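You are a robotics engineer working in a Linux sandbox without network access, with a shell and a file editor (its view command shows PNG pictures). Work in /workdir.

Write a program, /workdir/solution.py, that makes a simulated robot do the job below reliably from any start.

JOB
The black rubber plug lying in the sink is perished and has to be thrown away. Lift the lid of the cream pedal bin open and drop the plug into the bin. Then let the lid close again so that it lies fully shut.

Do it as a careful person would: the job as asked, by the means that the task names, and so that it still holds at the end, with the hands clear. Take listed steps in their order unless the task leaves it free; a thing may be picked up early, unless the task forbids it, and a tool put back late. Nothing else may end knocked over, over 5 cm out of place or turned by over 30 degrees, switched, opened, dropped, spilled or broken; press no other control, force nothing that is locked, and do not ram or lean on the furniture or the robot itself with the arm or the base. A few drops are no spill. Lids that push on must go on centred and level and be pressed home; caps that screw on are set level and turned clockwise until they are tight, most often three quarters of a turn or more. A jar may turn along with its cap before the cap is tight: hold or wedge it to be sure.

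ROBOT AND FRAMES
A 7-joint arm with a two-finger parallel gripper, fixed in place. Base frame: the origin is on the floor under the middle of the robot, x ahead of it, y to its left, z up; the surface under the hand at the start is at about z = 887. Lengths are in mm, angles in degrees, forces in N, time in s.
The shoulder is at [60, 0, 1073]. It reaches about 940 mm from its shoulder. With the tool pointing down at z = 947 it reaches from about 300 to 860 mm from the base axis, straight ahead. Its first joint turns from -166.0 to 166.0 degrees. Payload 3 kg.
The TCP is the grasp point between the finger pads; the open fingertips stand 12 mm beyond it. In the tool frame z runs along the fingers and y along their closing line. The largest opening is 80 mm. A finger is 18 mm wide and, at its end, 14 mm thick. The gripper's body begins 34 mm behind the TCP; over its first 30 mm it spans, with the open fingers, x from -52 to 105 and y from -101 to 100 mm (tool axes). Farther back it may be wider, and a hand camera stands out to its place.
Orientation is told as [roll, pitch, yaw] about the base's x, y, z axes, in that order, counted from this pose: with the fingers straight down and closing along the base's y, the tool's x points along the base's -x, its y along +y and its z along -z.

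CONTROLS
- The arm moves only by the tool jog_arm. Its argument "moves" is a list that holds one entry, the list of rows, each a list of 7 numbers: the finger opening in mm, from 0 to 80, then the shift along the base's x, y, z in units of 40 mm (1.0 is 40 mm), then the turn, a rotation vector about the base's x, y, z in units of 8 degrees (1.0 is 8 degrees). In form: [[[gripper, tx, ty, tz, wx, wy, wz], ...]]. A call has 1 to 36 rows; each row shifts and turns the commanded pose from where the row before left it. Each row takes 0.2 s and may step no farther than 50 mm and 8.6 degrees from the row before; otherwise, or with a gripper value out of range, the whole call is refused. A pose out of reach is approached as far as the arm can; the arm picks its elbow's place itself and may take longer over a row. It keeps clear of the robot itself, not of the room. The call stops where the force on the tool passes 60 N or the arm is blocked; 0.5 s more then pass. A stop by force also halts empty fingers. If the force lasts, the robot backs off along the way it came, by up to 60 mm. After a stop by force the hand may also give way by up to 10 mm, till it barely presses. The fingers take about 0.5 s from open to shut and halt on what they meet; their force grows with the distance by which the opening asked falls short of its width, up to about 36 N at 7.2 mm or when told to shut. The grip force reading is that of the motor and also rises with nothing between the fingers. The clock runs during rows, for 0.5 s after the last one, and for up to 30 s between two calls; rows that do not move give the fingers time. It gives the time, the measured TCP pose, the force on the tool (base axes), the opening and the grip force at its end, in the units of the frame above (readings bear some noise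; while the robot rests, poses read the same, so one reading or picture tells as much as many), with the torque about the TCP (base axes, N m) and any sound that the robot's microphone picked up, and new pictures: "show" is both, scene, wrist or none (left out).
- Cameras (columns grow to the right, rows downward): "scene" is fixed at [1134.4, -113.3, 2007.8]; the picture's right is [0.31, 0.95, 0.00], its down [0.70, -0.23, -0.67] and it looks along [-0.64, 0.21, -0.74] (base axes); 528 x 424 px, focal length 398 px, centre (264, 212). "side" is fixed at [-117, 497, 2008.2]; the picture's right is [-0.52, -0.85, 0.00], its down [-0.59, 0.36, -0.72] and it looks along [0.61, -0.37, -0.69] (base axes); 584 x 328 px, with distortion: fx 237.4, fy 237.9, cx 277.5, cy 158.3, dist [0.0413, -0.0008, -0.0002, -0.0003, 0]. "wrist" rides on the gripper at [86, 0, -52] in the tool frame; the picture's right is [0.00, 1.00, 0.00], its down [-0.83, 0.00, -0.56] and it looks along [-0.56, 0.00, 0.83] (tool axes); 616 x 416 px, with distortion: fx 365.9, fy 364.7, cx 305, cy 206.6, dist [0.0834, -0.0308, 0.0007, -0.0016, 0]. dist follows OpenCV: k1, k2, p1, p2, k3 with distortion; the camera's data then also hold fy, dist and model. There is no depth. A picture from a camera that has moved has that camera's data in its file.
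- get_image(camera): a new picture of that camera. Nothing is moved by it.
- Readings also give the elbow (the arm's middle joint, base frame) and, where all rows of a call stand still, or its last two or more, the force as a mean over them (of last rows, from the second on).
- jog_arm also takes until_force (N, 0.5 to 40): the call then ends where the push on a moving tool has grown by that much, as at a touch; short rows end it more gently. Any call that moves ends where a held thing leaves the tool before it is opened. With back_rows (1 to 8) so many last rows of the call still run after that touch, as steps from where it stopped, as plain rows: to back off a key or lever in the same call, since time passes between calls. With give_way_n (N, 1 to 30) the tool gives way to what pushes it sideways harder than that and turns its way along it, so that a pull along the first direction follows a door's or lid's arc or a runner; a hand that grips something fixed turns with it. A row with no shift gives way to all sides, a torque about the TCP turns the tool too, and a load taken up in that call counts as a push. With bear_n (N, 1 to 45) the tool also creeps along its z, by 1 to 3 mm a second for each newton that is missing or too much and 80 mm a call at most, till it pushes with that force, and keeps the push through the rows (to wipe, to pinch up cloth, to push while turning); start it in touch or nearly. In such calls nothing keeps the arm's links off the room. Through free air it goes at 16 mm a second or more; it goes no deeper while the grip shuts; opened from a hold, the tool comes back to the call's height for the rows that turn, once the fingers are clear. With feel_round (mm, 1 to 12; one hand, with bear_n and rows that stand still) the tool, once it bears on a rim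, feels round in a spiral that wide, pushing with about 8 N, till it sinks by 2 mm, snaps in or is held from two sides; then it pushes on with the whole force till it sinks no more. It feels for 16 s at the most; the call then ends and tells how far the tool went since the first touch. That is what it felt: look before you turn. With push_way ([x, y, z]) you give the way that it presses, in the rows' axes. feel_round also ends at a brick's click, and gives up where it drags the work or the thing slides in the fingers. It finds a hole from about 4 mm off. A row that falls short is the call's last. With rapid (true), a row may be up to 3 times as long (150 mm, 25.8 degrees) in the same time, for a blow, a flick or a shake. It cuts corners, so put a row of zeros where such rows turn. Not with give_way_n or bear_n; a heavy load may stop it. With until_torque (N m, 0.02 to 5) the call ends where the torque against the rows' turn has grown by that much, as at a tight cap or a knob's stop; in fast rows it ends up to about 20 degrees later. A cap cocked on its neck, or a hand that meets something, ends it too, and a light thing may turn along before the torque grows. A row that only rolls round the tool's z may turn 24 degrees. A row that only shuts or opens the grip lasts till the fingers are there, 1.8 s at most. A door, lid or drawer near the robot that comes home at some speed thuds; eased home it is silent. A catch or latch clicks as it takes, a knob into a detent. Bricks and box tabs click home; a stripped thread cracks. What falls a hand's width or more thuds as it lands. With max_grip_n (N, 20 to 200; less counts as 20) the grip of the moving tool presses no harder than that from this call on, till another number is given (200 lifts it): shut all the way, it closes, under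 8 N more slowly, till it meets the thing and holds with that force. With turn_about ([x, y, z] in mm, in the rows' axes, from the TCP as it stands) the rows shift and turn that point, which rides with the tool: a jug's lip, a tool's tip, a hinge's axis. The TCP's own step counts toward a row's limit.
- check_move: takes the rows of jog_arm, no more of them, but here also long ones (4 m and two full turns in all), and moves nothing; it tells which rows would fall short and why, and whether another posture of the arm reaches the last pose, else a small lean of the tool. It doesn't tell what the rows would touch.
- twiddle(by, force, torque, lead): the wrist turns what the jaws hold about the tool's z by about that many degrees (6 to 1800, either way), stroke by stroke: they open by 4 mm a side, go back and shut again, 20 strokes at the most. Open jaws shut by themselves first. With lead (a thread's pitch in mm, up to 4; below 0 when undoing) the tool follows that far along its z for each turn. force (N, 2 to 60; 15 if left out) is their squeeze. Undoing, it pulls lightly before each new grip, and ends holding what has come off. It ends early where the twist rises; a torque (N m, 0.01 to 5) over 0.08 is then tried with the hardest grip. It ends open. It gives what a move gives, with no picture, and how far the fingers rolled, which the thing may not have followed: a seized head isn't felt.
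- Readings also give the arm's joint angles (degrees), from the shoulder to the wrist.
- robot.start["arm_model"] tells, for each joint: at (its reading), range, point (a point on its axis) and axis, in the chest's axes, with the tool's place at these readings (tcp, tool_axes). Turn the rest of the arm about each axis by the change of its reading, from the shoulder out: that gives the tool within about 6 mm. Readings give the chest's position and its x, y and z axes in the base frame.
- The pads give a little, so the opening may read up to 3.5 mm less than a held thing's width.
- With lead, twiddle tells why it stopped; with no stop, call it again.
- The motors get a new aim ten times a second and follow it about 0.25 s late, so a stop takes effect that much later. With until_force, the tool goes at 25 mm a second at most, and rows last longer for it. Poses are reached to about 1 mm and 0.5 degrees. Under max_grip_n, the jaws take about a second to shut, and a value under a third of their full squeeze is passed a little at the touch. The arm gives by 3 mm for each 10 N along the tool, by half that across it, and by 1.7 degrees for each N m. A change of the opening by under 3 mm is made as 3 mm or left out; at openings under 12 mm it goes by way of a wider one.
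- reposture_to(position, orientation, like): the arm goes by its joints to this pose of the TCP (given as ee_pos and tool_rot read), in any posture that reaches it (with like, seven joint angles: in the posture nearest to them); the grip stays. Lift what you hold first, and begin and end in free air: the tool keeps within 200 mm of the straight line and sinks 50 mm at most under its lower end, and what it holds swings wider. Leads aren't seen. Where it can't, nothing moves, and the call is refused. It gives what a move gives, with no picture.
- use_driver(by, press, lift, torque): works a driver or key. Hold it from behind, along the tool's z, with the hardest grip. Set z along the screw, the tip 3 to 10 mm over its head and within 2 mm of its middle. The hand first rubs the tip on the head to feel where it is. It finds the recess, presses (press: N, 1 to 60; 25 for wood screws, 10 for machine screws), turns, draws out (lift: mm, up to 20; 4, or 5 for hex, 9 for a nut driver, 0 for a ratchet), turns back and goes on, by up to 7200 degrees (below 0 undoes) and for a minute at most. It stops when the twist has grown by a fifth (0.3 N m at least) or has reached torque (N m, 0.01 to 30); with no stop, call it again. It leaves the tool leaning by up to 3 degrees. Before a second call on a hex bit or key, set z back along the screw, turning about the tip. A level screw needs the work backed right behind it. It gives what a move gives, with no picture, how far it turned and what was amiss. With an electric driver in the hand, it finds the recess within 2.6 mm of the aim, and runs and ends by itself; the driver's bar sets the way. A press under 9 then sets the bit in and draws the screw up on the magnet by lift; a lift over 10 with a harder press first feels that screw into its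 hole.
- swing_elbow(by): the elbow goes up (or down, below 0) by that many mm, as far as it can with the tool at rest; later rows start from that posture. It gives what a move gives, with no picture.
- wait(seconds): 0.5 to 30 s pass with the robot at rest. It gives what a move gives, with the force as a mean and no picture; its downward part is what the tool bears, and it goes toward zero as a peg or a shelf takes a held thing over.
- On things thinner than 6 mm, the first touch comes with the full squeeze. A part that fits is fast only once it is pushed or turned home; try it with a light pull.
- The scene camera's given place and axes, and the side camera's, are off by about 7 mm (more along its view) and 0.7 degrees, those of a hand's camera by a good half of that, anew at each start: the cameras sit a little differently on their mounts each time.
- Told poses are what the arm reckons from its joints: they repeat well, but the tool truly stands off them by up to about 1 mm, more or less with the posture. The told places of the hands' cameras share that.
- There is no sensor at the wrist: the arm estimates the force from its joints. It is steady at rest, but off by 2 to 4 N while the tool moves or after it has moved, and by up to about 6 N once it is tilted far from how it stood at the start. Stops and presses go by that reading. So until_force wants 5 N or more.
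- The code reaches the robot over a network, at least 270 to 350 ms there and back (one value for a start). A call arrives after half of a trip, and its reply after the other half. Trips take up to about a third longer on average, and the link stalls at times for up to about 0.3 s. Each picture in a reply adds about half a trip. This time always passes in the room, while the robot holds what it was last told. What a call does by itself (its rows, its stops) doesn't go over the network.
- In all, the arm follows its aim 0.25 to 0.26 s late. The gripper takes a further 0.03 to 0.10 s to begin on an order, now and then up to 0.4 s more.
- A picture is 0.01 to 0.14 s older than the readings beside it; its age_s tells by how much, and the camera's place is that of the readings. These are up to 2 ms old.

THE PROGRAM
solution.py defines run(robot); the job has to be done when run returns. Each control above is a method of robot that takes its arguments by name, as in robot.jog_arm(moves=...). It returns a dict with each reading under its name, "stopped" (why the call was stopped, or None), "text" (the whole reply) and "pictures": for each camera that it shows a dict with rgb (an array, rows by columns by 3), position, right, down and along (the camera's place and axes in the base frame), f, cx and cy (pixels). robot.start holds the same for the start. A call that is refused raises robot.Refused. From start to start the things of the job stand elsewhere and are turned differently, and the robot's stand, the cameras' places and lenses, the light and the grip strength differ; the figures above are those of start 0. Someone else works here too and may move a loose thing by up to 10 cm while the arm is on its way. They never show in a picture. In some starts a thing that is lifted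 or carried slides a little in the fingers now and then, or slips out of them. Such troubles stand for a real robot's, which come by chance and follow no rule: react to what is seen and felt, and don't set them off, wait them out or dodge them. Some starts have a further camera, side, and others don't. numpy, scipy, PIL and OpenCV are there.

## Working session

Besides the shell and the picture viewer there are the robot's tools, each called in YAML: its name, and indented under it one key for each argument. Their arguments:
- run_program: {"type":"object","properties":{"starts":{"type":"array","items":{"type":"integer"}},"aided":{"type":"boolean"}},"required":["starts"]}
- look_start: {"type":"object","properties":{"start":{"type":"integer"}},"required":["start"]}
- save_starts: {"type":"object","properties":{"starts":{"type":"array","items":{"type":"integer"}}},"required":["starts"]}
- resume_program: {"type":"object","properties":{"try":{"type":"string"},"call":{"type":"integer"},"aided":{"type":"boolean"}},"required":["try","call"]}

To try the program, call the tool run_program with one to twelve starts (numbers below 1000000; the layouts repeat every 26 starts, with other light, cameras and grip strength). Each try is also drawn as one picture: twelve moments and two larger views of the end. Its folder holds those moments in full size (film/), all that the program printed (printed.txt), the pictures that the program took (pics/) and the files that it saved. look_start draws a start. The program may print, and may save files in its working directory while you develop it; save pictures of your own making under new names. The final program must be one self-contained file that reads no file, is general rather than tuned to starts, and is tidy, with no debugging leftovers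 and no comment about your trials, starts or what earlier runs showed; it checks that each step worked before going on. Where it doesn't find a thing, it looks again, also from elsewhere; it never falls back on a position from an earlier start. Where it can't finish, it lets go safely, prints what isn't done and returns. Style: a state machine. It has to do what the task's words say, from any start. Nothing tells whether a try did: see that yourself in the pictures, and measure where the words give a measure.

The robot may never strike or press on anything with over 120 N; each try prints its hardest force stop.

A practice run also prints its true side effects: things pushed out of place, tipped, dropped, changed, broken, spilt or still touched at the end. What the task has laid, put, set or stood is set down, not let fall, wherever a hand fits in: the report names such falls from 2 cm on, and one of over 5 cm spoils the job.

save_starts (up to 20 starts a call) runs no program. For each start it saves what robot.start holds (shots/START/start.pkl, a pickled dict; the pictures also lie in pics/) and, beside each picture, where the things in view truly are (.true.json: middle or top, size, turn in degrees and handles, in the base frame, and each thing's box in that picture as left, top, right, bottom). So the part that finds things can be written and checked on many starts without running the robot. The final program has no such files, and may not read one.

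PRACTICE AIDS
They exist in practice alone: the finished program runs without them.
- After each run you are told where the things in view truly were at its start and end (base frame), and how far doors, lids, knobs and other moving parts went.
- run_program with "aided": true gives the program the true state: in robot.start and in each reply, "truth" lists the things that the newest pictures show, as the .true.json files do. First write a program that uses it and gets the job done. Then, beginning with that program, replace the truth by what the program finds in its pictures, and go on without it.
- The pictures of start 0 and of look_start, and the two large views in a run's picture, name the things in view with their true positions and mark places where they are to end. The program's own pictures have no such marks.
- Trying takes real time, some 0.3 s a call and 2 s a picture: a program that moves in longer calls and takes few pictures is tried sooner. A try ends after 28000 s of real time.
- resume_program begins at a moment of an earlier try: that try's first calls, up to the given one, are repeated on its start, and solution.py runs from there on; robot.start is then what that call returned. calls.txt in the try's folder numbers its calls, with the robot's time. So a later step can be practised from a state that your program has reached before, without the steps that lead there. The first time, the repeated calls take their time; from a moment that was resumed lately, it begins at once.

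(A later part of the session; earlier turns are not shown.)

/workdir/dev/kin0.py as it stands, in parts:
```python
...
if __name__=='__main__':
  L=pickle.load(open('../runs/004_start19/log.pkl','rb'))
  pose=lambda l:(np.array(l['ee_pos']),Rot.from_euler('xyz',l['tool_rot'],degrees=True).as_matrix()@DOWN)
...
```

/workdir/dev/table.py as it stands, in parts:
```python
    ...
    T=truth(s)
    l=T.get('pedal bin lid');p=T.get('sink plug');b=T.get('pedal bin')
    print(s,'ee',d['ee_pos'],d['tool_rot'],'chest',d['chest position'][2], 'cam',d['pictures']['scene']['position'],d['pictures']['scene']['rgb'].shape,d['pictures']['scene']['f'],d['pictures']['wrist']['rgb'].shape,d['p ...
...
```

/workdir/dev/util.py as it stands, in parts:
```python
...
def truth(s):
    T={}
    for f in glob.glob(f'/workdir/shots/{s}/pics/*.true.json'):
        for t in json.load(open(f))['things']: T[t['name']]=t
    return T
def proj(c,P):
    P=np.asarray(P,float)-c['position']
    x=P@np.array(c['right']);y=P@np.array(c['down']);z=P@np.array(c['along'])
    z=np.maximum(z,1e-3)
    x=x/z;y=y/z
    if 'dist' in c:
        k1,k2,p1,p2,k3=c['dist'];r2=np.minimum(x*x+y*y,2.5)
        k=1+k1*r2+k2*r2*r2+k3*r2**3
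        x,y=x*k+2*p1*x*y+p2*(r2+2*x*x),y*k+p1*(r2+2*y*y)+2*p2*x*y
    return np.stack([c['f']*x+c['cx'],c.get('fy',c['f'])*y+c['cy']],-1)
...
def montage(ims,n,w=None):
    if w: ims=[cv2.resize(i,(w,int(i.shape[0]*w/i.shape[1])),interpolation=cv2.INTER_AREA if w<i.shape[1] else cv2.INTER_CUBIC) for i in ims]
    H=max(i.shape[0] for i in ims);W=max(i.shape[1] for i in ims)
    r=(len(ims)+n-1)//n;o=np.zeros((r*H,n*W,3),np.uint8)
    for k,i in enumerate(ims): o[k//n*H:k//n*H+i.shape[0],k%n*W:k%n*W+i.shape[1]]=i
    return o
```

View /workdir/dev/a.jpg

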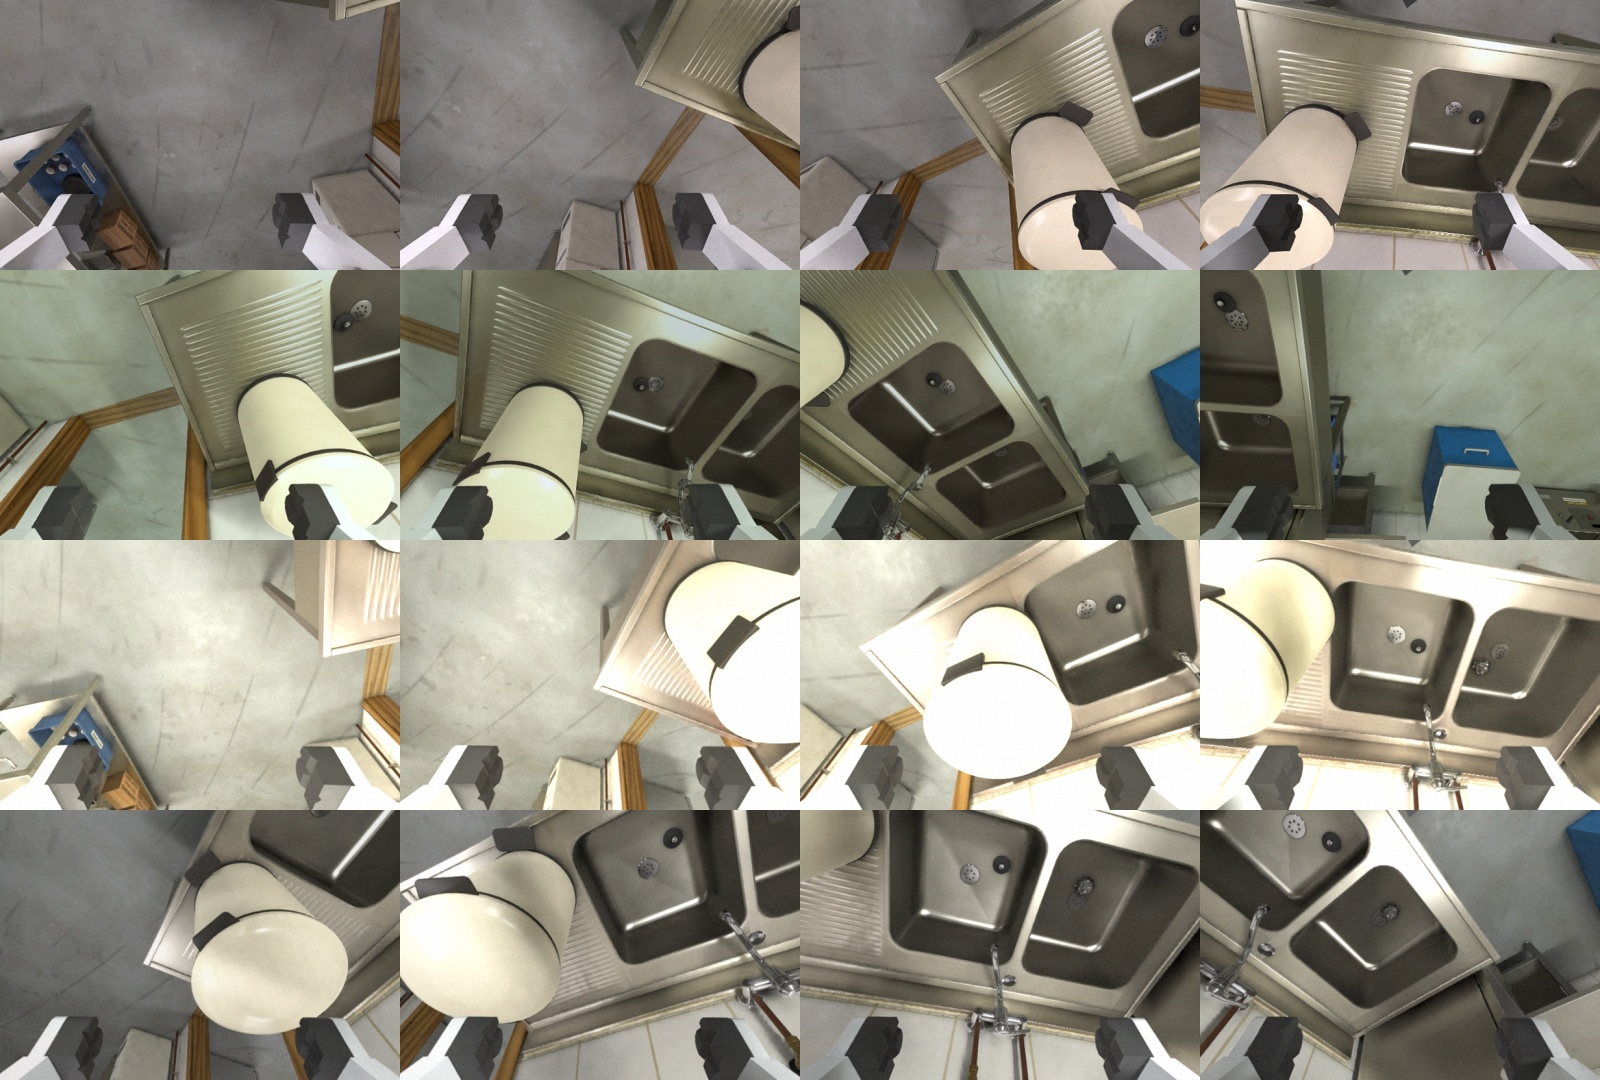

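```bash
mkdir -p /workdir/dev/parts; cd /workdir/dev; cat > parts/p1.py <<'E'
"""Throw the rubber plug from the sink into the pedal bin.

The wrist camera finds the sink, the bin and the plug by their outlines. The lid is led open
and shut with its tab held loosely between the fingers; near upright it stands by itself.
Every move is first tried on a model of the arm and the furniture.
Lengths are in mm and angles in degrees; poses are 4 x 4 matrices in the base frame.
"""
import cv2
import numpy as np
from scipy.optimize import least_squares
from scipy.spatial.transform import Rotation

# Sink frame: origin in the middle of the bowl next to the draining board, at worktop height,
# x toward the wall, y toward the second bowl.
WORKTOP_Z = 887.0  # nominal height, where the search begins
BOWL_HALF = np.array([224.0, 199.0])
BOWL_CORNER = 60.0
BOWL_DEPTH = 240.0
BOWL_PITCH = 430.0
WORKTOP_LOW = np.array([-307.0, -672.0])
WORKTOP_HIGH = np.array([318.0, 720.0])
WALL_X = 368.0

# Bin frame: origin in the middle of its foot, x toward the tab. Boxes are (low, high) corners.
BIN_RADIUS = 125.0
BODY_RADIUS = 122.0
BIN_HEIGHT = 345.0
FOOT_TOP = 30.0
COLLAR_FOOT = 337.0
HINGE = np.array([-125.0, 0.0, 349.0])
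TAB = np.array([[115.0, -35.0, 348.5], [147.0, 35.0, 353.5]])
HINGE_BLOCK = np.array([[-131.0, -35.0, 315.0], [-118.0, 35.0, 353.0]])
PEDAL = np.array([[125.0, -42.0, 36.0], [172.0, 42.0, 44.0]])

X, Y, Z = np.eye(3)
DOWN = np.diag([-1.0, 1.0, -1.0])  # the tool's axes at zero roll, pitch and yaw


# ---------------------------------------------------------------------------- geometry

def turn(axis, degrees):
    """Rotation matrices about an axis, for one angle or an array of them."""
    vectors = np.radians(np.asarray(degrees, float))[..., None] * axis
    return Rotation.from_rotvec(vectors.reshape(-1, 3)).as_matrix().reshape(vectors.shape + (3,))


def pose(position=(0, 0, 0), axes=np.eye(3)):
    position = np.asarray(position, float)
    result = np.zeros(np.broadcast_shapes(position.shape[:-1], axes.shape[:-2]) + (4, 4))
    result[..., :3, :3], result[..., :3, 3], result[..., 3, 3] = axes, position, 1
    return result


def upright(x, y, z, yaw):
    return pose([x, y, z], turn(Z, yaw))


def out_of(frame, points):
    """Points given in a frame, as seen from outside it."""
    return np.asarray(points, float) @ frame[:3, :3].T + frame[:3, 3]


def into(frame, points):
    return (np.asarray(points, float) - frame[:3, 3]) @ frame[:3, :3]


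def length(vectors):
    return np.sqrt(np.einsum('...i,...i', vectors, vectors))


def unit(vectors):
    return vectors / np.maximum(length(vectors), 1e-9)[..., None]


def heading(degrees):
    angle = np.radians(np.asarray(degrees, float))
    return np.stack([np.cos(angle), np.sin(angle), np.zeros_like(angle)], -1)


def bearing(vector):
    return np.degrees(np.arctan2(vector[..., 1], vector[..., 0]))


def grid(*ranges):
    return np.stack(np.meshgrid(*ranges, indexing='ij'), -1).astype(float)


def lid_swing(angle):
    """What opening the lid by this angle does to a point of it, in the bin frame."""
    return pose(HINGE, turn(Y, -np.asarray(angle, float))) @ pose(-HINGE)


def beyond(excess):
    """Signed distance from a shape, from how far a point lies past it along each axis."""
    return length(np.maximum(excess, 0)) + np.minimum(excess.max(-1), 0)


def box_distance(points, low, high):
    return beyond(np.maximum(low - points, points - high))


def drum_distance(points, radius, foot, top):
    height = points[..., 2]
    return beyond(np.stack([length(points[..., :2]) - radius,
                            np.maximum(foot - height, height - top)], -1))


def rod_distance(points, start, end, radius):
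    offset, along = points - start, np.subtract(end, start)
    share = np.clip(offset @ along / (along @ along), 0, 1)
    return length(offset - share[..., None] * along) - radius


def bowl_distance(points):
    """Level distance from the nearer bowl's rim (sink frame), below zero inside it."""
    across = np.minimum(abs(points[..., 1]), abs(points[..., 1] - BOWL_PITCH))
    return beyond(np.stack([abs(points[..., 0]), across], -1) - BOWL_HALF + BOWL_CORNER) - BOWL_CORNER


E
cat > parts/p2.py <<'E'
# ---------------------------------------------------------------------------- pictures

class Picture:
    """A wrist picture. A mount is the camera's error of place and tilt, in its own axes."""

    def __init__(self, data, opening):
        self.opening = opening
        self.frame = pose(data['position'], np.array([data['right'], data['down'], data['along']]).T)
        self.focal = np.array([data['f'], data.get('fy', data['f'])])
        self.centre = np.array([data['cx'], data['cy']])
        self.dist = np.array(data.get('dist', np.zeros(5)), float)
        rgb = np.asarray(data['rgb'], np.float32)
        self.size = np.array(rgb.shape[1::-1])
        self.grey = cv2.GaussianBlur(rgb.mean(2), (0, 0), 0.7) + 12

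    def camera(self, mount):
        return self.frame @ pose(mount[:3], turn(mount[3:], 1))

    def through_lens(self, local):
        depth = np.maximum(local[..., 2], 1)
        x, y = local[..., 0] / depth, local[..., 1] / depth
        k1, k2, p1, p2, k3 = self.dist
        r2 = np.minimum(x * x + y * y, 2)
        scale = 1 + r2 * (k1 + r2 * (k2 + r2 * k3)) + 2 * np.clip(p1 * y + p2 * x, -0.1, 0.1)
        return np.stack([x * scale + p2 * r2, y * scale + p1 * r2], -1) * self.focal + self.centre

    def project(self, points, mount):
        return self.through_lens(into(self.camera(mount), points))

    def shows(self, pixels):
        """Which pixels lie in the picture and clear of the fingers."""
        inside = ((pixels > 3) & (pixels < self.size - 4)).all(-1)
        x, y = np.moveaxis((pixels - self.centre) / self.focal, -1, 0)
        half = self.opening / 2
        fingers = (y > 0.24) & (abs(x) > (half - 11) / 98) & (abs(x) < (half + 20) / 88 + 1.6 * (y - 0.24))
        return inside & ~fingers

    def sample(self, pixels):
        flat = np.clip(pixels, -9, 9999).astype(np.float32).reshape(-1, 2)
        rows = np.resize(flat, (len(flat) // 1024 + 1, 1024, 2))
        values = cv2.remap(self.grey, rows, None, cv2.INTER_LINEAR, borderMode=cv2.BORDER_REPLICATE)
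        return values.ravel()[:len(flat)].reshape(pixels.shape[:-1])

    def contrast(self, dark, bright, scale=0.5):
        """From -1 to 1: how much darker the first pixels are than the second; 0 if unseen."""
        ratio = np.log(self.sample(bright) / self.sample(dark))
        return np.tanh(ratio / scale) * (self.shows(dark) & self.shows(bright))

    def find_edges(self, pixels, normals, signed, reach):
        """The best step in brightness near each pixel along its normal, and if it is a clear one."""
        offsets = np.arange(-reach - 1.5, reach + 1.6, 0.5)
        profile = self.sample(pixels[:, None] + offsets[:, None] * normals[:, None])
        slope = profile[:, 4:] - profile[:, :-4]
        slope = np.where(signed[:, None], slope, abs(slope))
        offsets, strength = offsets[2:-2], slope / profile[:, 2:-2]
        peak = (slope[:, 1:-1] >= slope[:, :-2]) & (slope[:, 1:-1] > slope[:, 2:])
        merit = peak * (np.tanh(strength / 0.6) * np.exp(-0.7 * (offsets / reach) ** 2))[:, 1:-1]
        rows, best = np.arange(len(pixels)), merit.argmax(1) + 1
        before, at, after = (slope[rows, best + k] for k in (-1, 0, 1))
        shift = offsets[best] + 0.25 * (after - before) / np.maximum(2 * at - before - after, 1e-6)
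        clear = (merit.max(1) > 0.05) & (at > 5)
        return pixels + np.where(clear, shift, 0)[:, None] * normals, clear


# An outline has one row for each point: its place, the edge's direction, a direction toward
# the brighter side, and 1 if that side is known to be brighter.

def outline(points, along, brighter, signed=True):
    return np.concatenate([*np.broadcast_arrays(points, along, brighter),
                           np.full((len(points), 1), float(signed))], 1)


def line(start, end, count, brighter, signed=True):
    return outline(np.linspace(start, end, count), unit(np.subtract(end, start)), brighter, signed)


def moved(frame, edges):
    axes = frame[:3, :3].T
    return np.hstack([out_of(frame, edges[:, :3]), edges[:, 3:6] @ axes, edges[:, 6:9] @ axes, edges[:, 9:]])


def behind_bin(points, eye, radius=BIN_RADIUS + 2, top=BIN_HEIGHT + 18):
    """Which points (bin frame) the bin hides from the eye."""
    way = eye - points
    span = np.maximum((way[..., :2] ** 2).sum(-1), 1e-6)
    over = np.clip((top - points[..., 2]) / np.maximum(way[..., 2], 1e-6), 0, 1)
    share = np.clip(-(points[..., :2] * way[..., :2]).sum(-1) / span, 0, over)
    return (length(points[..., :2] + share[..., None] * way[..., :2]) < radius) & (points[..., 2] < top)


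def box_outline(box, eye):
    """The silhouette of a black box, without its rounded corners."""
    facing = np.array([eye < box[0], eye > box[1]])
    edges = [np.zeros((0, 10))]
    for along, a, b in ((0, 1, 2), (1, 2, 0), (2, 0, 1)):
        count = int((box[1, along] - box[0, along] - 10) / 3)
        for i, j in np.ndindex(2, 2):
            if facing[i, a] != facing[j, b] and count > 1:
                ends, outward = box + [[5], [-5]], np.zeros(3)
                ends[:, a], ends[:, b] = box[i, a], box[j, b]
                outward[a], outward[b] = 2 * i - 1, 2 * j - 1
                edges.append(line(*ends, count, outward))
    return np.vstack(edges)


def body_outline(eye):
    """The bin's sides, its black foot and its black collar, seen from the eye (bin frame)."""
    half = np.degrees(np.arccos(min(BODY_RADIUS / max(length(eye[:2]), 1), 1)))
    if half < 25:
        return np.zeros((0, 10))
    out = heading(bearing(eye) + np.linspace(12 - half, half - 12, 30))
    along = np.cross(Z, out)
    edges = [outline(out * BODY_RADIUS + Z * FOOT_TOP, along, Z),
             outline(out * BIN_RADIUS + Z * COLLAR_FOOT, along, -Z)]
    for side in heading(bearing(eye) + np.array([-half, half])):
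        edges.append(line(side * BODY_RADIUS + Z * 60, side * BODY_RADIUS + Z * 300, 14, -side, False))
    return np.vstack(edges)


def fittings_outline(eye):
    edges = np.vstack([box_outline(HINGE_BLOCK, eye), box_outline(PEDAL, eye)[::2]])
    return edges[~behind_bin(edges[:, :3], eye)]


def lid_outline(eye, angle):
    """The lid's rim and tab at this angle, seen from the eye (bin frame)."""
    swing = lid_swing(angle)
    own_eye = into(swing, eye)
    tab = box_outline(TAB, own_eye)
    out = heading(np.r_[-155:-20:6, 23:158:6])
    rim = outline(out * BIN_RADIUS + Z * LID_FOOT, np.cross(Z, out), Z, angle < 3)
    if own_eye[2] > LID_FOOT:
        rim = rim[out @ own_eye > BIN_RADIUS + 25]
        tab = tab[~behind_bin(tab[:, :3], own_eye)]
    else:
        rim = rim[out @ own_eye < BIN_RADIUS]
        tab = tab[length(tab[:, :2]) > BIN_RADIUS + 5]
    return moved(swing, np.vstack([rim, tab]))


def bin_outline(eye, angle):
    return np.vstack([body_outline(eye), fittings_outline(eye), lid_outline(eye, angle)])


def rim_outline():
    """The rims of the two bowls (sink frame)."""
    edges, inner = [], np.append(BOWL_HALF - BOWL_CORNER, 0)
    for quarter in range(0, 360, 90):
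        first, second = (np.sign(heading(quarter + k)) * inner for k in (-45, 45))
        out, bend = heading(quarter), heading(quarter + np.array([22.5, 45, 67.5]))
        edges.append(line(first + out * BOWL_CORNER, second + out * BOWL_CORNER, 11, out))
        edges.append(outline(second + bend * BOWL_CORNER, np.cross(Z, bend), bend))
    edges = np.vstack(edges)
    return np.vstack([edges, moved(pose(Y * BOWL_PITCH), edges)])


def pad_outline(opening):
    """The edges of the black finger pads, in the frame of the wrist camera as it should sit."""
    edges, inner = [], opening / 2
    for side in (-1, 1):
        back = side * (inner + PAD_THICK)
        edges += [line([8.8, back, -6], [8.8, back, 6], 12, side * Y),
                  line([8.8, side * (inner + 2), PAD_TIP], [8.8, side * (inner + 7), PAD_TIP], 6, Z, False),
                  line([8.8, back + side, PAD_TIP], [8.8, back + 3 * side, PAD_TIP], 4, Z, False)]
    return moved(np.linalg.inv(CAMERA), np.vstack(edges))


def drawn(picture, edges, mount):
    """Pixels of an outline (base frame), with normals toward the brighter side."""
    points = edges[..., :3]
    pixels, ahead, bright = picture.project([points, points + edges[..., 3:6], points + edges[..., 6:9]], mount)
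    normals = unit((ahead - pixels)[..., ::-1] * [1, -1])
    return pixels, normals * np.where((normals * (bright - pixels)).sum(-1, keepdims=True) < 0, -1, 1)


def evidence(picture, edges, mount, gap, shifts=np.zeros(3)):
    """How well an outline (base frame) fits the picture, for each of the shifts given to it."""
    points = edges[:, :3] + shifts[..., None, :]
    normals = drawn(picture, edges, mount)[1] * gap
    pixels = picture.project(points, mount)
    contrast = picture.contrast(pixels - normals, pixels + normals)
    contrast = np.where(edges[:, 9] > 0, contrast, abs(contrast))
    return ((contrast - 0.15) * picture.shows(pixels)).sum(-1)


class Match:
    """Points of an outline, paired with the edges that a picture shows near them."""

    def __init__(self, picture, edges, frame, mount, reach):
        pixels, normals = drawn(picture, moved(frame, edges), mount)
        seen = picture.shows(pixels)
        found, clear = picture.find_edges(pixels, normals, edges[:, 9] > 0, reach)
        keep = seen & clear
        self.picture, self.expected = picture, seen.sum()
        self.points, self.pixels, self.normals = edges[keep, :3], found[keep], normals[keep]

    def errors(self, frame, mount):
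        return ((self.picture.project(out_of(frame, self.points), mount) - self.pixels) * self.normals).sum(1)


def fit(things, start, spread, mount_of, reaches):
    """Adjust parameters until outlines lie on the pictures' edges.

    A thing is (picture, frame_of(parameters), outline_of(eye)); spread tells how far each
    parameter is expected from its start. Gives the parameters and, for each thing, the number
    of its points that lie on an edge and the number that should be in view.
    """
    start, spread = np.asarray(start, float), np.asarray(spread, float)
    change = np.zeros(len(start))

    def match(values, reach):
        mount = mount_of(values)
        return [Match(picture, outline_of(into(frame_of(values), picture.camera(mount)[:3, 3])),
                      frame_of(values), mount, reach) for picture, frame_of, outline_of in things]

    def errors(matches, values):
        return [m.errors(thing[1](values), mount_of(values)) for m, thing in zip(matches, things)]

    def misfit(trial, matches, scale):
        error = np.concatenate(errors(matches, start + trial * spread)) / scale
        return np.append(np.sign(error) * np.sqrt(np.log1p(error ** 2)) * min(scale, 1), trial)

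    for reach in reaches:
        matches = match(start + change * spread, reach)
        change = least_squares(misfit, change, args=(matches, reach / 4), max_nfev=12, ftol=1e-4).x
    values = start + change * spread
    matches = match(values, 3)
    return values, np.array([[(abs(e) < 1.5).sum(), m.expected] for m, e in zip(matches, errors(matches, values))])


# ---------------------------------------------------------------------------- searches

def search_mount(pictures):
    """The camera's error of place, from where it shows the finger pads."""
    shifts = grid(np.arange(-10, 10.1, 0.5), np.arange(-10, 10.1, 0.5), np.arange(-11, 11.1, 1)).reshape(-1, 3)
    score = sum(evidence(p, moved(p.frame, pad_outline(p.opening)), np.zeros(6), 2.5, -shifts @ p.frame[:3, :3].T)
                for p in pictures)
    return np.append(shifts[score.argmax()], np.zeros(3))


def search_sink(pictures, mount):
    """Rough x, y, z and yaw of the sink, by laying the bowls' rims on a plan view."""
    cell, rim = 8.0, rim_outline()
    ground = grid(np.arange(-900, 1700, cell), np.arange(-1700, 1700, cell), [WORKTOP_Z])[:, :, 0]
    slopes, views = np.zeros(ground.shape[:2] + (2,), np.float32), np.zeros(ground.shape[:2], np.float32)
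    for picture in pictures:
        pixels = picture.project(ground, mount)
        seen = cv2.erode(picture.shows(pixels).astype(np.uint8), np.ones((5, 5)))
        plan = cv2.GaussianBlur(np.log(picture.sample(pixels)), (0, 0), 1.2)
        slope = np.stack(np.gradient(plan), -1)
        slopes += slope * (seen / (length(slope) + 0.05))[..., None]
        views += seen
    slopes /= np.maximum(views, 1)[..., None]
    border = int(length(rim[:, :3]).max() / cell) + 2
    places = ground[border:-border, border:-border]
    rows, columns = places.shape[:2]
    best = (-np.inf, None)
    for yaw in np.arange(-120, 120, 2.0):
        score = np.zeros((rows, columns), np.float32)
        for edge in moved(upright(0, 0, 0, yaw), rim).astype(np.float32):
            i, j = np.rint(edge[:2] / cell).astype(int) + border
            window = slopes[i:i + rows, j:j + columns]
            score += window[..., 0] * edge[6] + window[..., 1] * edge[7]
        score[places @ heading(yaw) < -WORKTOP_LOW[0]] = -np.inf  # the robot stands in front
        if score.max() > best[0]:
            best = (score.max(), np.append(places.reshape(-1, 3)[score.argmax()], yaw))
    return best[1]


def search_bin(pictures, mount, sink):
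    """Rough x, y and yaw of the bin on the worktop, and its lid's angle."""
    eyes = [p.camera(mount)[:3, 3] for p in pictures]

    def score(frame, outline_of, gap, shifts=np.zeros(3)):
        return sum(evidence(p, moved(frame, outline_of(into(frame, eye))), mount, gap, shifts)
                   for p, eye in zip(pictures, eyes))

    tiles = out_of(sink, grid(np.arange(-280, 281, 40), np.arange(-640, -199, 40), [0]).reshape(-1, 3))
    shifts = grid(np.arange(-18, 19, 4), np.arange(-18, 19, 4), [0]).reshape(-1, 3) @ sink[:3, :3].T
    scores = np.array([score(pose(tile), body_outline, 2.5, shifts) for tile in tiles])
    place = (tiles[:, None] + shifts).reshape(-1, 3)[scores.argmax()]
    choices = [(score(upright(*place, yaw), lambda eye: bin_outline(eye, angle), 2.5), yaw, angle)
               for yaw in np.arange(0, 360, 2.0) for angle in (0.0,)]
    _, yaw, angle = max(choices)
    return np.array([place[0], place[1], yaw]), angle


E
sed -i 's/^HINGE = /LID_FOOT = 346.0\nHINGE = /' parts/p1.py
cat > vis_test.py <<'E'
import time,sys
from util import *
exec(open('parts/p1.py').read()+open('parts/p2.py').read())
PAD_THICK=9.5;PAD_TIP=9.0
CAMERA=pose([86,0,-51.3],np.array([[0,1,0],[-.8265,0,-.563],[-.563,0,.8265]]).T)
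def load(s):
    L=pickle.load(open(f'../runs/008_start{s}/log.pkl','rb'))
    return [(Picture(l['pictures']['wrist'],l['grip_width']),l['pictures']['wrist']['rgb']) for l in L if 'wrist' in l['pictures']]
if __name__=='__main__':
  out={}
  for s in (0,1,2,5,9,11,12,13,16,20,23,25):
    P=[p for p,_ in load(s)];t=time.time()
    m=search_mount(P);sk=search_sink(P,m);t1=time.time()
    rim=rim_outline()
    th=[(p,lambda v:upright(*v[6:10]),lambda e:rim) for p in P]+[(p,lambda v,p=p:p.frame,lambda e,p=p:pad_outline(p.opening)) for p in P]
    v,c=fit(th,np.r_[m,sk],[3]*3+[.4]*3+[20,20,15,3],lambda v:v[:6],(12,6,3));t2=time.time()
    b,a=search_bin(P,v[:6],upright(*v[6:]));t3=time.time()
    th+=[(p,lambda v:upright(v[10],v[11],v[8],v[12]),lambda e:bin_outline(e,0)) for p in P]
    v,c=fit(th,np.r_[v,b],[3]*3+[.4]*3+[20,20,15,3,10,10,5],lambda v:v[:6],(6,3))
    T=truth(s)['pedal bin'];out[s]=v
    np.set_printoptions(precision=1,suppress=True,linewidth=200)
    print(s,m[:3],v[:6],'sink',v[6:10],'d',v[6:10]-sk,'err',np.r_[v[10:12]-T['centre'][:2],v[8]-T['foot_top_z'][0],(v[12]-T['yaw']+90+180)%360-180],c.reshape(3,-1,2).sum(1).ravel(),np.diff([t,t1,t2,t3,time.time()]))
  pickle.dump(out,open('fit8.pkl','wb'))
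E
python3 vis_test.py
```

```text
0 [ 2.5  9.5 -5. ] [  0.3   7.8 -13.   -0.1  -0.1  -0. ] sink [373.2 452.1 913.1  39.9] d [ -6.8 -15.9  26.1  -0.1] err [-1.2 -2.3 26.1  0.8] [117 151  21 120 359 422] [1.9 0.1 1.9 0.2]
1 [ 3.  9. -5.] [  5.7   5.3 -16.9  -0.1   0.1   0.3] sink [198.4 645.9 904.7  48.6] d [-5.6 -6.1 17.7  0.6] err [-3.8 -0.1  9.7 -1.2] [ 72  90  21 100 311 369] [1.8 0.1 1.9 0.2]
2 [-6. 10. 11.] [-1.4 -5.9  1.7 -0.6 -0.   0.4] sink [204.8 685.3 888.5  44.5] d [-7.2  1.3  1.5 -1.5] err [ 1.5 -4.5  0.5 -0.6] [ 53  82   0   0 237 361] [1.9 0.1 2.  0.2]
5 [ -9.   9. -11.] [ -8.9   9.  -10.8   0.1   0.2   0.3] sink [571.  323.2 897.9  -5. ] d [-9.  -0.8 10.9 -1. ] err [-2.1 -6.6 14.9 -2.2] [182 228  23 120 292 536] [1.9 0.1 1.9 0.2]
9 [-1. 10. -6.] [  3.4   7.1 -16.2  -0.3   0.5  -0.1] sink [740.5  23.5 906.6 -38.4] d [-7.5  3.5 19.6  1.6] err [ -1.2   4.4  24.6 166.8] [238 310  26 120 267 338] [1.9 0.1 2.  0.2]
11 [-7.5  7.5 -8. ] [ -1.5   4.8 -19.7  -0.1   0.3   0.1] sink [ 707.7 -127.   900.1  -46.6] d [-8.3 13.  13.1 -0.6] err [-0.4  2.4 22.1  0.1] [271 344  13 100 224 330] [1.9 0.1 2.  0.2]
12 [-9.   9.5 -9. ] [ -7.    6.8 -15.8  -0.3   0.1   0.6] sink [ 530.5 -324.7  893.8  -38.8] d [-1.5  7.3  6.8 -0.8] err [-6.1 -4.3 16.8  0.5] [310 359  27 115 115 191] [1.9 0.1 2.1 0.2]
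13 [  6.  10. -11.] [  0.2   6.6 -20.8  -0.6  -0.2   0.3] sink [492.2 427.5 910.7   5.9] d [  0.2 -16.5  23.7  -0.1] err [-3.3 -1.7 27.7 -0.5] [189 211  26 135 327 479] [1.9 0.1 1.9 0.2]
16 [-5.   7.5 -8. ] [ -6.4  -1.1 -11.1  -0.5  -0.4   0.5] sink [500.2 276.4 896.4  -4. ] d [ 0.2 -7.6  9.4 -0. ] err [-4.8 -4.3  2.4 -2.8] [187 233   0   0 335 464] [2.1 0.1 2.  0.2]
20 [ 9.  7. -8.] [-3.5  5.5 -9.4 -0.3 -0.3  0.2] sink [375.1 448.6 912.   47.5] d [ 11.1 -19.4  25.   -0.5] err [-0.6 -1.7 16.  -2. ] [113 152  28 100 271 415] [1.9 0.1 2.  0.2]
23 [-9.5 10.   3. ] [-0.2  6.7 -9.6 -0.1 -0.1 -0.2] sink [501.5  39.1 903.9   5.3] d [-14.5   3.1  16.9  -0.7] err [ 1.  -0.1 13.9  0.8] [252 292  34 100 227 347] [2.  0.1 2.1 0.2]
25 [ -2.   7. -10.] [ 7.1  9.  -7.1  0.6 -1.   0.9] sink [511.5 518.5 886.7   4.6] d [  3.5 -13.5  -0.3   0.6] err [ 74.7 -15.1  12.7 153.1] [169 196  30 100  73 384] [2.  0.1 1.9 0.2]
```

```bash
cd /workdir/dev; python3 - <<'E'
s=open('parts/p2.py').read()
s=s.replace("""        self.opening = opening
""","""        self.opening, self.fingers_masked = opening, True
""")
s=s.replace("""    def camera(self, mount):""","""    def with_fingers(self):
        twin = copy.copy(self)
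        twin.fingers_masked = False
        return twin

    def camera(self, mount):""")
s=s.replace("return inside & ~fingers","return inside & ~(fingers & self.fingers_masked)")
s=s.replace("""    score = sum(evidence(p, moved(p.frame, pad_outline(p.opening)), np.zeros(6), 2.5, -shifts @ p.frame[:3, :3].T)
                for p in pictures)""","""    score = sum(evidence(p.with_fingers(), moved(p.frame, pad_outline(p.opening)), np.zeros(6), 2.5,
                         -shifts @ p.frame[:3, :3].T) for p in pictures)""")
open('parts/p2.py','w').write(s)
s=open('parts/p1.py').read().replace("import cv2","import copy\n\nimport cv2");open('parts/p1.py','w').write(s)
s=open('vis_test.py').read().replace("[(p,lambda v,p=p:p.frame","[(p.with_fingers(),lambda v,p=p:p.frame");open('vis_test.py','w').write(s)
E
python3 vis_test.py; python3 - <<'E'
from vis_test import *
import os
M=[]
for s in os.listdir('../shots'):
    d=start(s);P=[Picture(d['pictures']['wrist'],d['grip_width'])]
    m=search_mount(P)
    v,c=fit([(p.with_fingers(),lambda v,p=p:p.frame,lambda e,p=p:pad_outline(p.opening)) for p in P],m,[3]*3+[.01]*3,lambda v:v,(5,3))
    M.append(np.r_[v[:3],c[0]])
M=np.array(M);print(M.mean(0),M.std(0),M.min(0),M.max(0))
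F=pickle.load(open('fit8.pkl','rb'));ims=[]
for s,k in ((23,2),(20,3),(9,1),(1,3)):
    p,rgb=load(s)[k];v=F[s];fr=upright(v[10],v[11],v[8],v[12])
    im=cv2.resize(rgb[:,:,::-1],None,fx=1.6,fy=1.6,interpolation=cv2.INTER_CUBIC)
    for e in (moved(fr,bin_outline(into(fr,p.camera(v[:6])[:3,3]),0)),moved(upright(*v[6:10]),rim_outline()),moved(p.frame,pad_outline(80))):
        for q in p.project(e[:,:3],v[:6]): cv2.circle(im,tuple(np.clip((q+.5)*1.6,-9,5000).astype(int).tolist()),1,(0,0,255),-1)
    ims.append(im)
cv2.imwrite('a.jpg',montage(ims,2))
E
```

```text
0 [-1.  0.  7.] [-1.5  0.1  7.   0.2  0.2 -0.1] sink [372.1 454.1 888.4  40.1] d [-7.9  2.1  1.4  0.1] err [ 0.6 -0.1  1.4  1.2] [135 152 215 220 313 420] [2.  0.1 2.1 0.2]
1 [  5.    4.5 -11. ] [  5.    4.5 -11.1   0.1   0.1   0.3] sink [200.  644.8 899.2  48.7] d [ 4.   0.8 12.2 -1.3] err [-2.9 -1.   4.2 -1.2] [ 69  90 218 220 296 367] [2.  0.1 2.1 0.1]
2 [ 1.  -0.5 -2. ] [ 1.1 -1.  -2.  -0.3  0.   0.3] sink [197.7 689.7 884.2  44.3] d [ 1.7 13.7 -2.8 -1.7] err [-1.3 -2.7 -3.8 -1.6] [ 58  82 212 220 190 362] [2.1 0.1 2.1 0.2]
5 [-2.5  0.5  3. ] [-2.9  0.3  3.  -0.   0.2 -0.1] sink [566.5 326.1 886.5  -4.6] d [ 2.5  2.1 -0.5 -0.6] err [-0.3 -0.7  3.5 -0.4] [165 227 213 220 300 526] [2.1 0.1 2.2 0.2]
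9 [ 3.5 -0.5  1. ] [ 3.  -0.7  1.6 -0.1  0.4  0.1] sink [742.1  22.1 883.5 -38.7] d [10.1  2.1 -3.5  1.3] err [ -1.3   1.7   1.5 166. ] [267 311 210 220 212 351] [2.1 0.1 2.  0.2]
11 [-2. -3. -4.] [-2.3 -2.9 -3.6  0.   0.3  0.2] sink [ 708.6 -127.9  880.4  -46.6] d [ 8.6  4.1 -6.6 -0.6] err [0.3 0.8 2.4 0.2] [275 344 198 220 233 331] [2.  0.1 2.  0.2]
12 [-2.5  1.  -3. ] [-2.4  0.9 -2.2 -0.1  0.1  0.3] sink [ 532.3 -320.7  877.   -38.6] d [  8.3   3.3 -10.   -0.6] err [-0.9 -1.2 -0.   1.9] [313 359 216 220 116 191] [2.1 0.1 2.1 0.2]
13 [-2. -2.  1.] [-1.8 -2.5  1.4 -0.3 -0.   0.2] sink [492.6 428.  884.4   6.1] d [ 8.6  8.  -2.6  0.1] err [ 0.1 -2.2  1.4 -0.6] [183 211 213 220 296 476] [2.  0.1 1.9 0.2]
16 [ -4.5   4.  -11. ] [ -4.2   3.2 -11.   -0.3  -0.2  -0. ] sink [498.9 282.1 895.5  -3.5] d [ 6.9 -1.9  8.5  0.5] err [ 0.5 -0.2  1.5 -2.6] [202 233 215 220 290 465] [2.1 0.1 2.  0.2]
20 [-0.5  3.   2. ] [ 0.1  2.7  2.1 -0.2 -0.4 -0.2] sink [375.3 450.6 898.5  47.7] d [ 3.3 -9.4 11.5 -0.3] err [ 1.8  1.   2.5 -1.3] [110 150 209 220 271 417] [2.1 0.1 2.1 0.2]
23 [-0.5  2.5  2. ] [-0.5  2.7  1.8  0.1 -0.  -0.2] sink [501.2  39.4 891.    5.3] d [-6.8 -4.6  4.  -0.7] err [ 2.4 -0.8  1.   0.9] [264 292 200 220 217 347] [2.  0.1 2.2 0.2]
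25 [ 2.5  0.5 -5. ] [ 4.5  0.8 -4.9  0.3 -0.7  0.7] sink [507.7 518.3 884.4   4.7] d [ 7.7 -5.7 -2.6 -1.3] err [72.9 -8.4 10.4 22. ] [165 197 211 220  48 287] [2.1 0.1 2.2 0.1]
[-0.25832638  0.20149989 -0.14638437 39.66666667 43.88333333] [2.12246497 2.33383886 4.71203439 3.37967783 0.57999042] [ -4.52379442  -5.07002066 -11.12506372  33.          40.        ] [ 4.82342519  4.6469446   7.10444035 44.         44.        ]
```

View /workdir/dev/a.jpg

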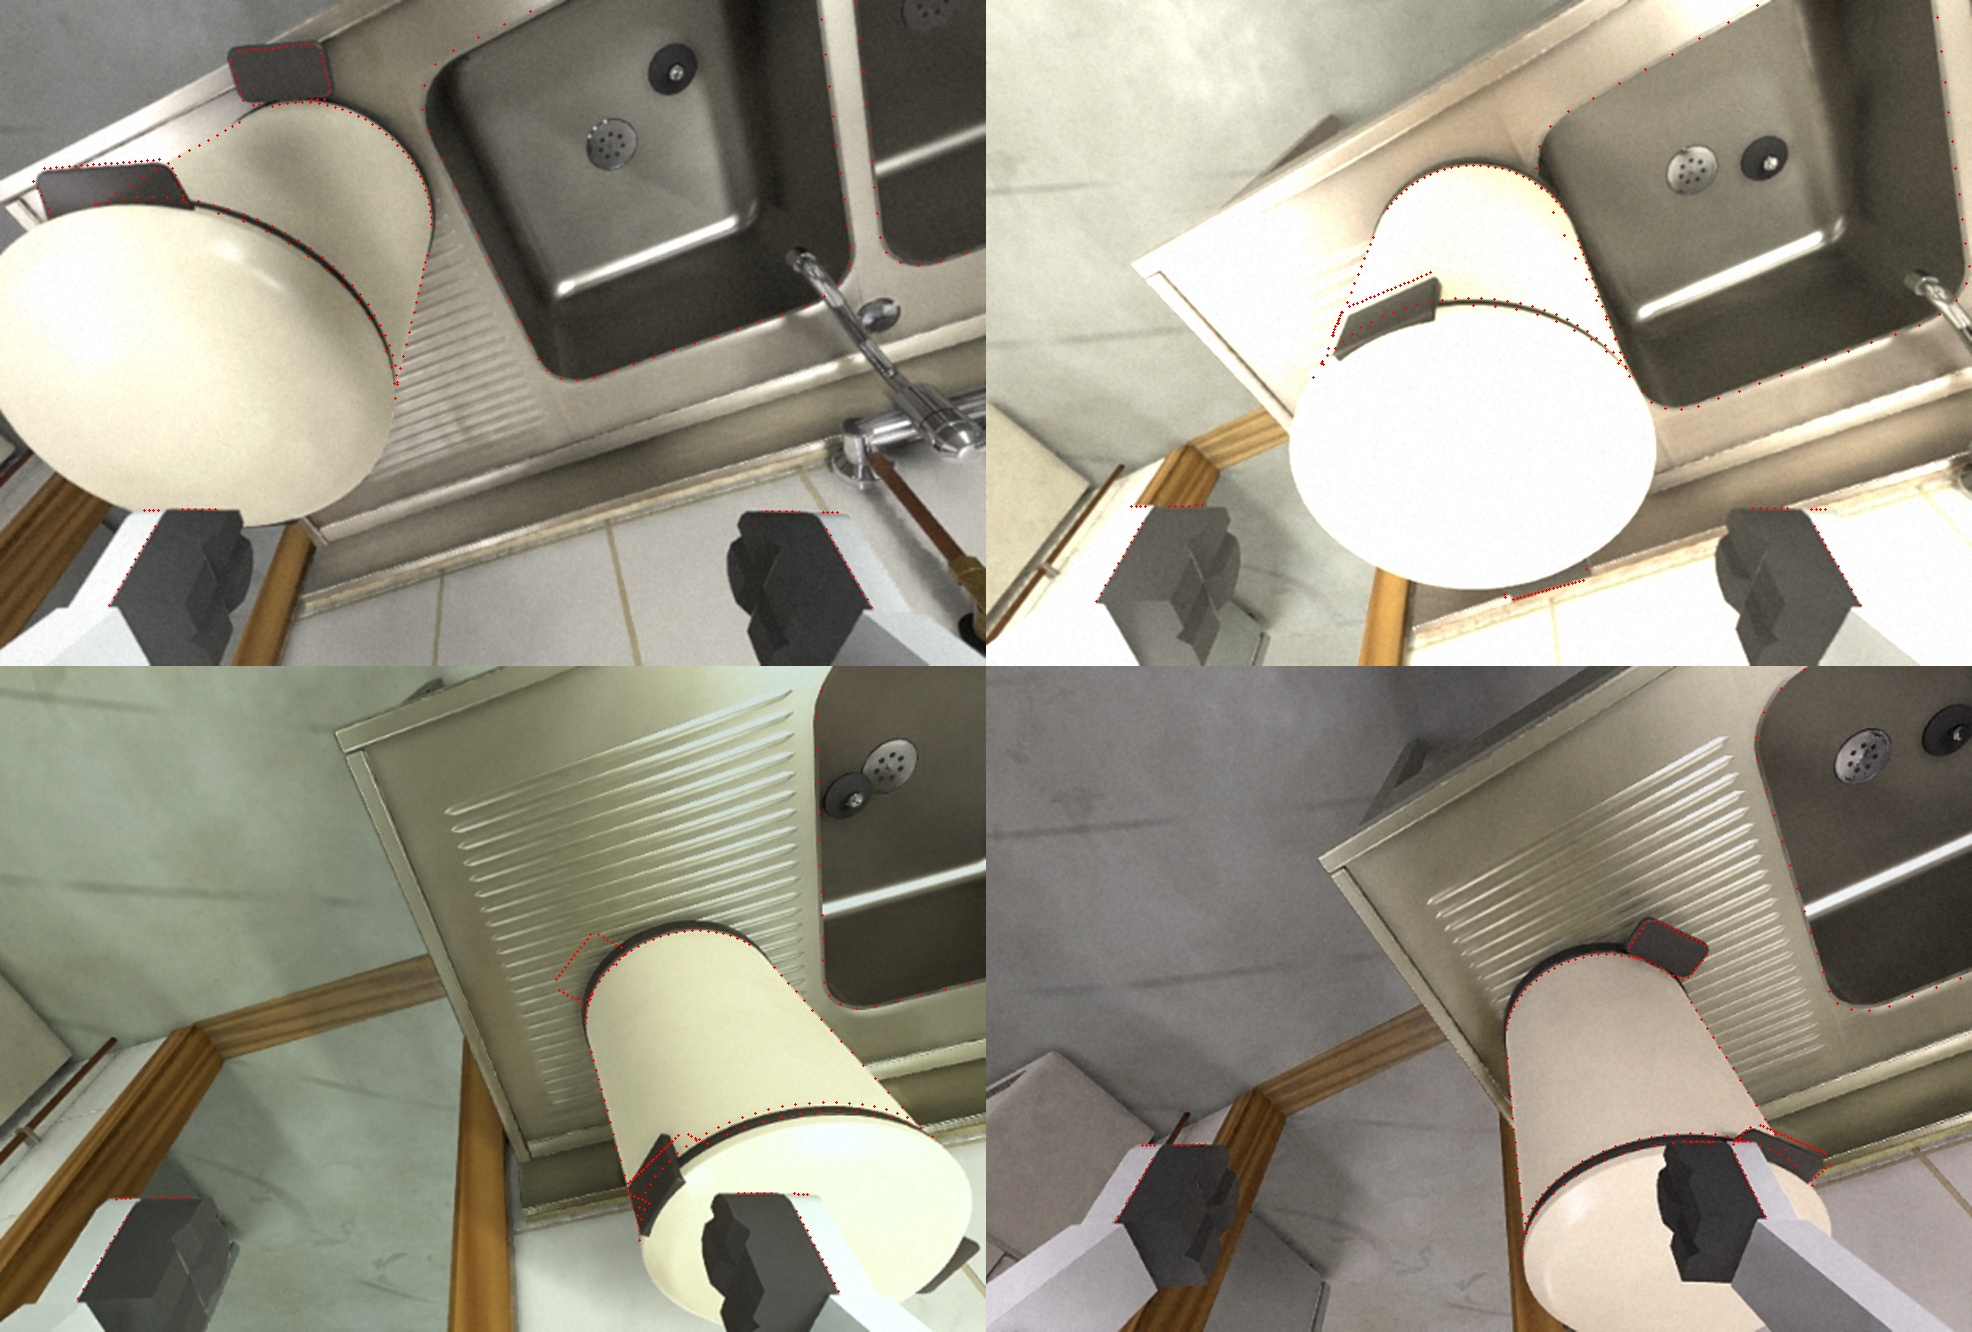

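```bash
cd /workdir/dev; sed -i 's/shifts = grid(np.arange(-10, 10.1, 0.5), np.arange(-10, 10.1, 0.5), np.arange(-11, 11.1, 1))/shifts = grid(np.arange(-9, 9.1, 0.5), np.arange(-9, 9.1, 0.5), np.arange(-17, 17.1, 1))/' parts/p2.py
sed -i 's/def body_outline(eye):/def body_outline(eye):/' parts/p2.py
python3 - <<'E'
s=open('parts/p2.py').read()
s=s.replace("""    return np.vstack([body_outline(eye), fittings_outline(eye), lid_outline(eye, angle)])""","""    body = body_outline(eye)
    covered = (abs(body[:, 1]) < 48) & (body[:, 2] > 310)
    return np.vstack([body[~covered], fittings_outline(eye), lid_outline(eye, angle)])""")
open('parts/p2.py','w').write(s)
E
cat > shape.py <<'E'
import os
exec(open('vis_test.py').read().split("if __name__")[0])
np.set_printoptions(precision=1,suppress=True,linewidth=200)
D=[]
def tb(s):
    T=truth(s);l=T['pedal bin lid'];b=T['pedal bin'];h=np.array(l['handles'][0]);p=np.array(l['pivot'])
    c=(np.array(b['centre'][:2])+2*(p+(h-p)*125.5/262)[:2])/3
    return np.r_[c,b['foot_top_z'][0],bearing(h-p)]
for s,run in [(s,f'008_start{s}') for s in (0,1,2,5,9,11,12,13,16,20,23)]+[(19,'004_start19'),(19,'005_start19')]:
    L=pickle.load(open(f'../runs/{run}/log.pkl','rb'))
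    P=[(Picture(l['pictures']['wrist'],l['grip_width']),([t['now'] for t in l['truth'] if 'lid' in t['name']]+[0])[0]) for l in L if 'wrist' in l['pictures']]
    P=[(p,a) for p,a in P if a<1 or a>80]
    D.append([P,np.r_[search_mount([p for p,_ in P if p.opening>70][:5]),tb(s)],None])
def refit():
    for d in D:
        th=[(p.with_fingers(),lambda v,p=p:p.frame,lambda e,p=p:pad_outline(p.opening)) for p,a in d[0] if p.opening>70]
        th+=[(p,lambda v:upright(*v[6:]),lambda e,a=a:bin_outline(e,a)) for p,a in d[0] if p.frame[2,3]>1260]
        d[2],c=fit(th,d[1],[3]*3+[.4]*3+[.15,.15,.15,.1],lambda v:v[:6],(6,3))
def cost(f):
    t=n=0
    for P,_,v in D:
        fr=upright(*v[6:])
        for p,a in P:
            if p.frame[2,3]<1260: continue
            e=f(into(fr,p.camera(v[:6])[:3,3]),a)
            if not len(e):continue
            m=Match(p,e,fr,v[:6],6)
            t+=np.log1p((m.errors(fr,v[:6])/.8)**2).sum()+4*(m.expected-len(m.points));n+=m.expected
    return t/n
G=globals()
src=open('parts/p2.py').read()
FOOT_R=122.;COL_R=125.;LID_R=125.
exec(src.replace('out * BODY_RADIUS + Z * FOOT_TOP','out * FOOT_R + Z * FOOT_TOP').replace('out * BIN_RADIUS + Z * COLLAR_FOOT','out * COL_R + Z * COLLAR_FOOT').replace('out * BIN_RADIUS + Z * LID_FOOT','out * LID_R + Z * LID_FOOT'))
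from scipy.optimize import minimize
def sb(x): G.update(BODY_RADIUS=x[0],FOOT_TOP=x[1],FOOT_R=x[0],COLLAR_FOOT=x[2],COL_R=x[3])
def sl(x): G.update(LID_FOOT=x[0],LID_R=x[1],TAB=np.array([[115,-x[3],x[4]],[x[2],x[3],x[5]]]))
def sf(x): G.update(HINGE_BLOCK=np.array([[x[0],-x[1],x[2]],[x[4],x[1],x[3]]]),PEDAL=np.array([[x[9],-x[6],x[7]],[x[5],x[6],x[8]]]))
groups=[[sb,np.array([122,30,339,124.]),lambda e,a:(lambda b:b[~((abs(b[:, 1]) < 48) & (b[:, 2] > 310))])(body_outline(e))],[sl,np.array([347,124,145,35,349,354.]),lid_outline],[sf,np.array([-129,35,320,353,-122,174,42,36,44,127.]),lambda e,a:fittings_outline(e)]]
for g in groups:g[0](g[1])
for it in range(4):
    refit()
    for g in groups:
        def F(x): g[0](x);return cost(g[2])
        r=minimize(F,g[1],method='Nelder-Mead',options=dict(maxfev=45*len(g[1]),initial_simplex=np.vstack([g[1],g[1]+np.eye(len(g[1]))*2*(-1)**it])))
        g[1]=r.x;g[0](r.x);print(round(r.fun,2),r.x,flush=True)
for d in D: print(d[2][:6],d[2][6:]-d[1][6:])
E
python3 shape.py
```

```text
0.42 [122.2  28.  339.1 123.9]
0.59 [349.1 124.7 144.6  35.5 351.8 355.7]
0.69 [-123.1   29.7  321.5  353.3 -120.6  174.5   45.9   34.3   43.6  122.6]
0.36 [122.2  27.3 338.8 123.7]
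0.49 [348.9 124.6 144.5  35.4 351.7 356.2]
0.64 [-123.    29.3  321.8  353.2 -120.7  174.4   46.2   34.3   43.3  122.9]
0.36 [122.2  27.  338.9 123.8]
0.48 [349.  124.7 144.4  35.5 351.8 356.3]
0.63 [-122.2   30.2  322.5  354.  -119.8  174.3   46.5   35.2   42.9  119.2]
0.36 [122.2  26.9 338.7 123.8]
0.48 [349.  124.7 144.3  35.5 351.7 356.3]
0.61 [-122.1   29.8  322.1  353.6 -120.2  174.5   46.5   35.4   42.5  119.2]
[-1.7  0.2  6.9  0.3  0.3 -0.2] [ 0.3  0.2  0.2 -0. ]
[  5.2   4.4 -11.    0.   -0.1   0.2] [-0.  -0.  -0.1  0. ]
[ 0.7 -1.3 -1.9 -0.4  0.2  0.2] [-0.2 -0.1 -0.1 -0. ]
[-3.   0.4  2.9  0.   0.2 -0.2] [ 0.2 -0.2  0.1  0. ]
[ 3.2 -0.8  1.7 -0.2  0.3  0.2] [ 0.1 -0.1  0.2 -0. ]
[-2.1 -3.  -3.6 -0.1  0.2  0.2] [-0.1  0.  -0.  -0. ]
[-2.7  1.2 -2.2  0.   0.2  0.2] [ 0. -0.  0. -0.]
[-2.5 -2.6  1.4 -0.4  0.2  0. ] [-0.2 -0.3 -0.2  0.1]
[ -4.3   3.2 -11.   -0.3  -0.2  -0.1] [-0.5  0.3 -0.3 -0. ]
[ 0.2  3.1  2.   0.1 -0.4 -0.1] [-0.2  0.1  0.1  0. ]
[-0.5  2.9  1.7  0.3 -0.  -0.2] [ 0.2 -0.   0.1 -0.1]
[-2.5 -4.8  0.9 -0.   0.1 -0.2] [ 0.1 -0.1 -0.1 -0.1]
[-2.4 -4.9  0.9 -0.1  0.1 -0.1] [-0.  -0.1 -0.  -0.1]
```

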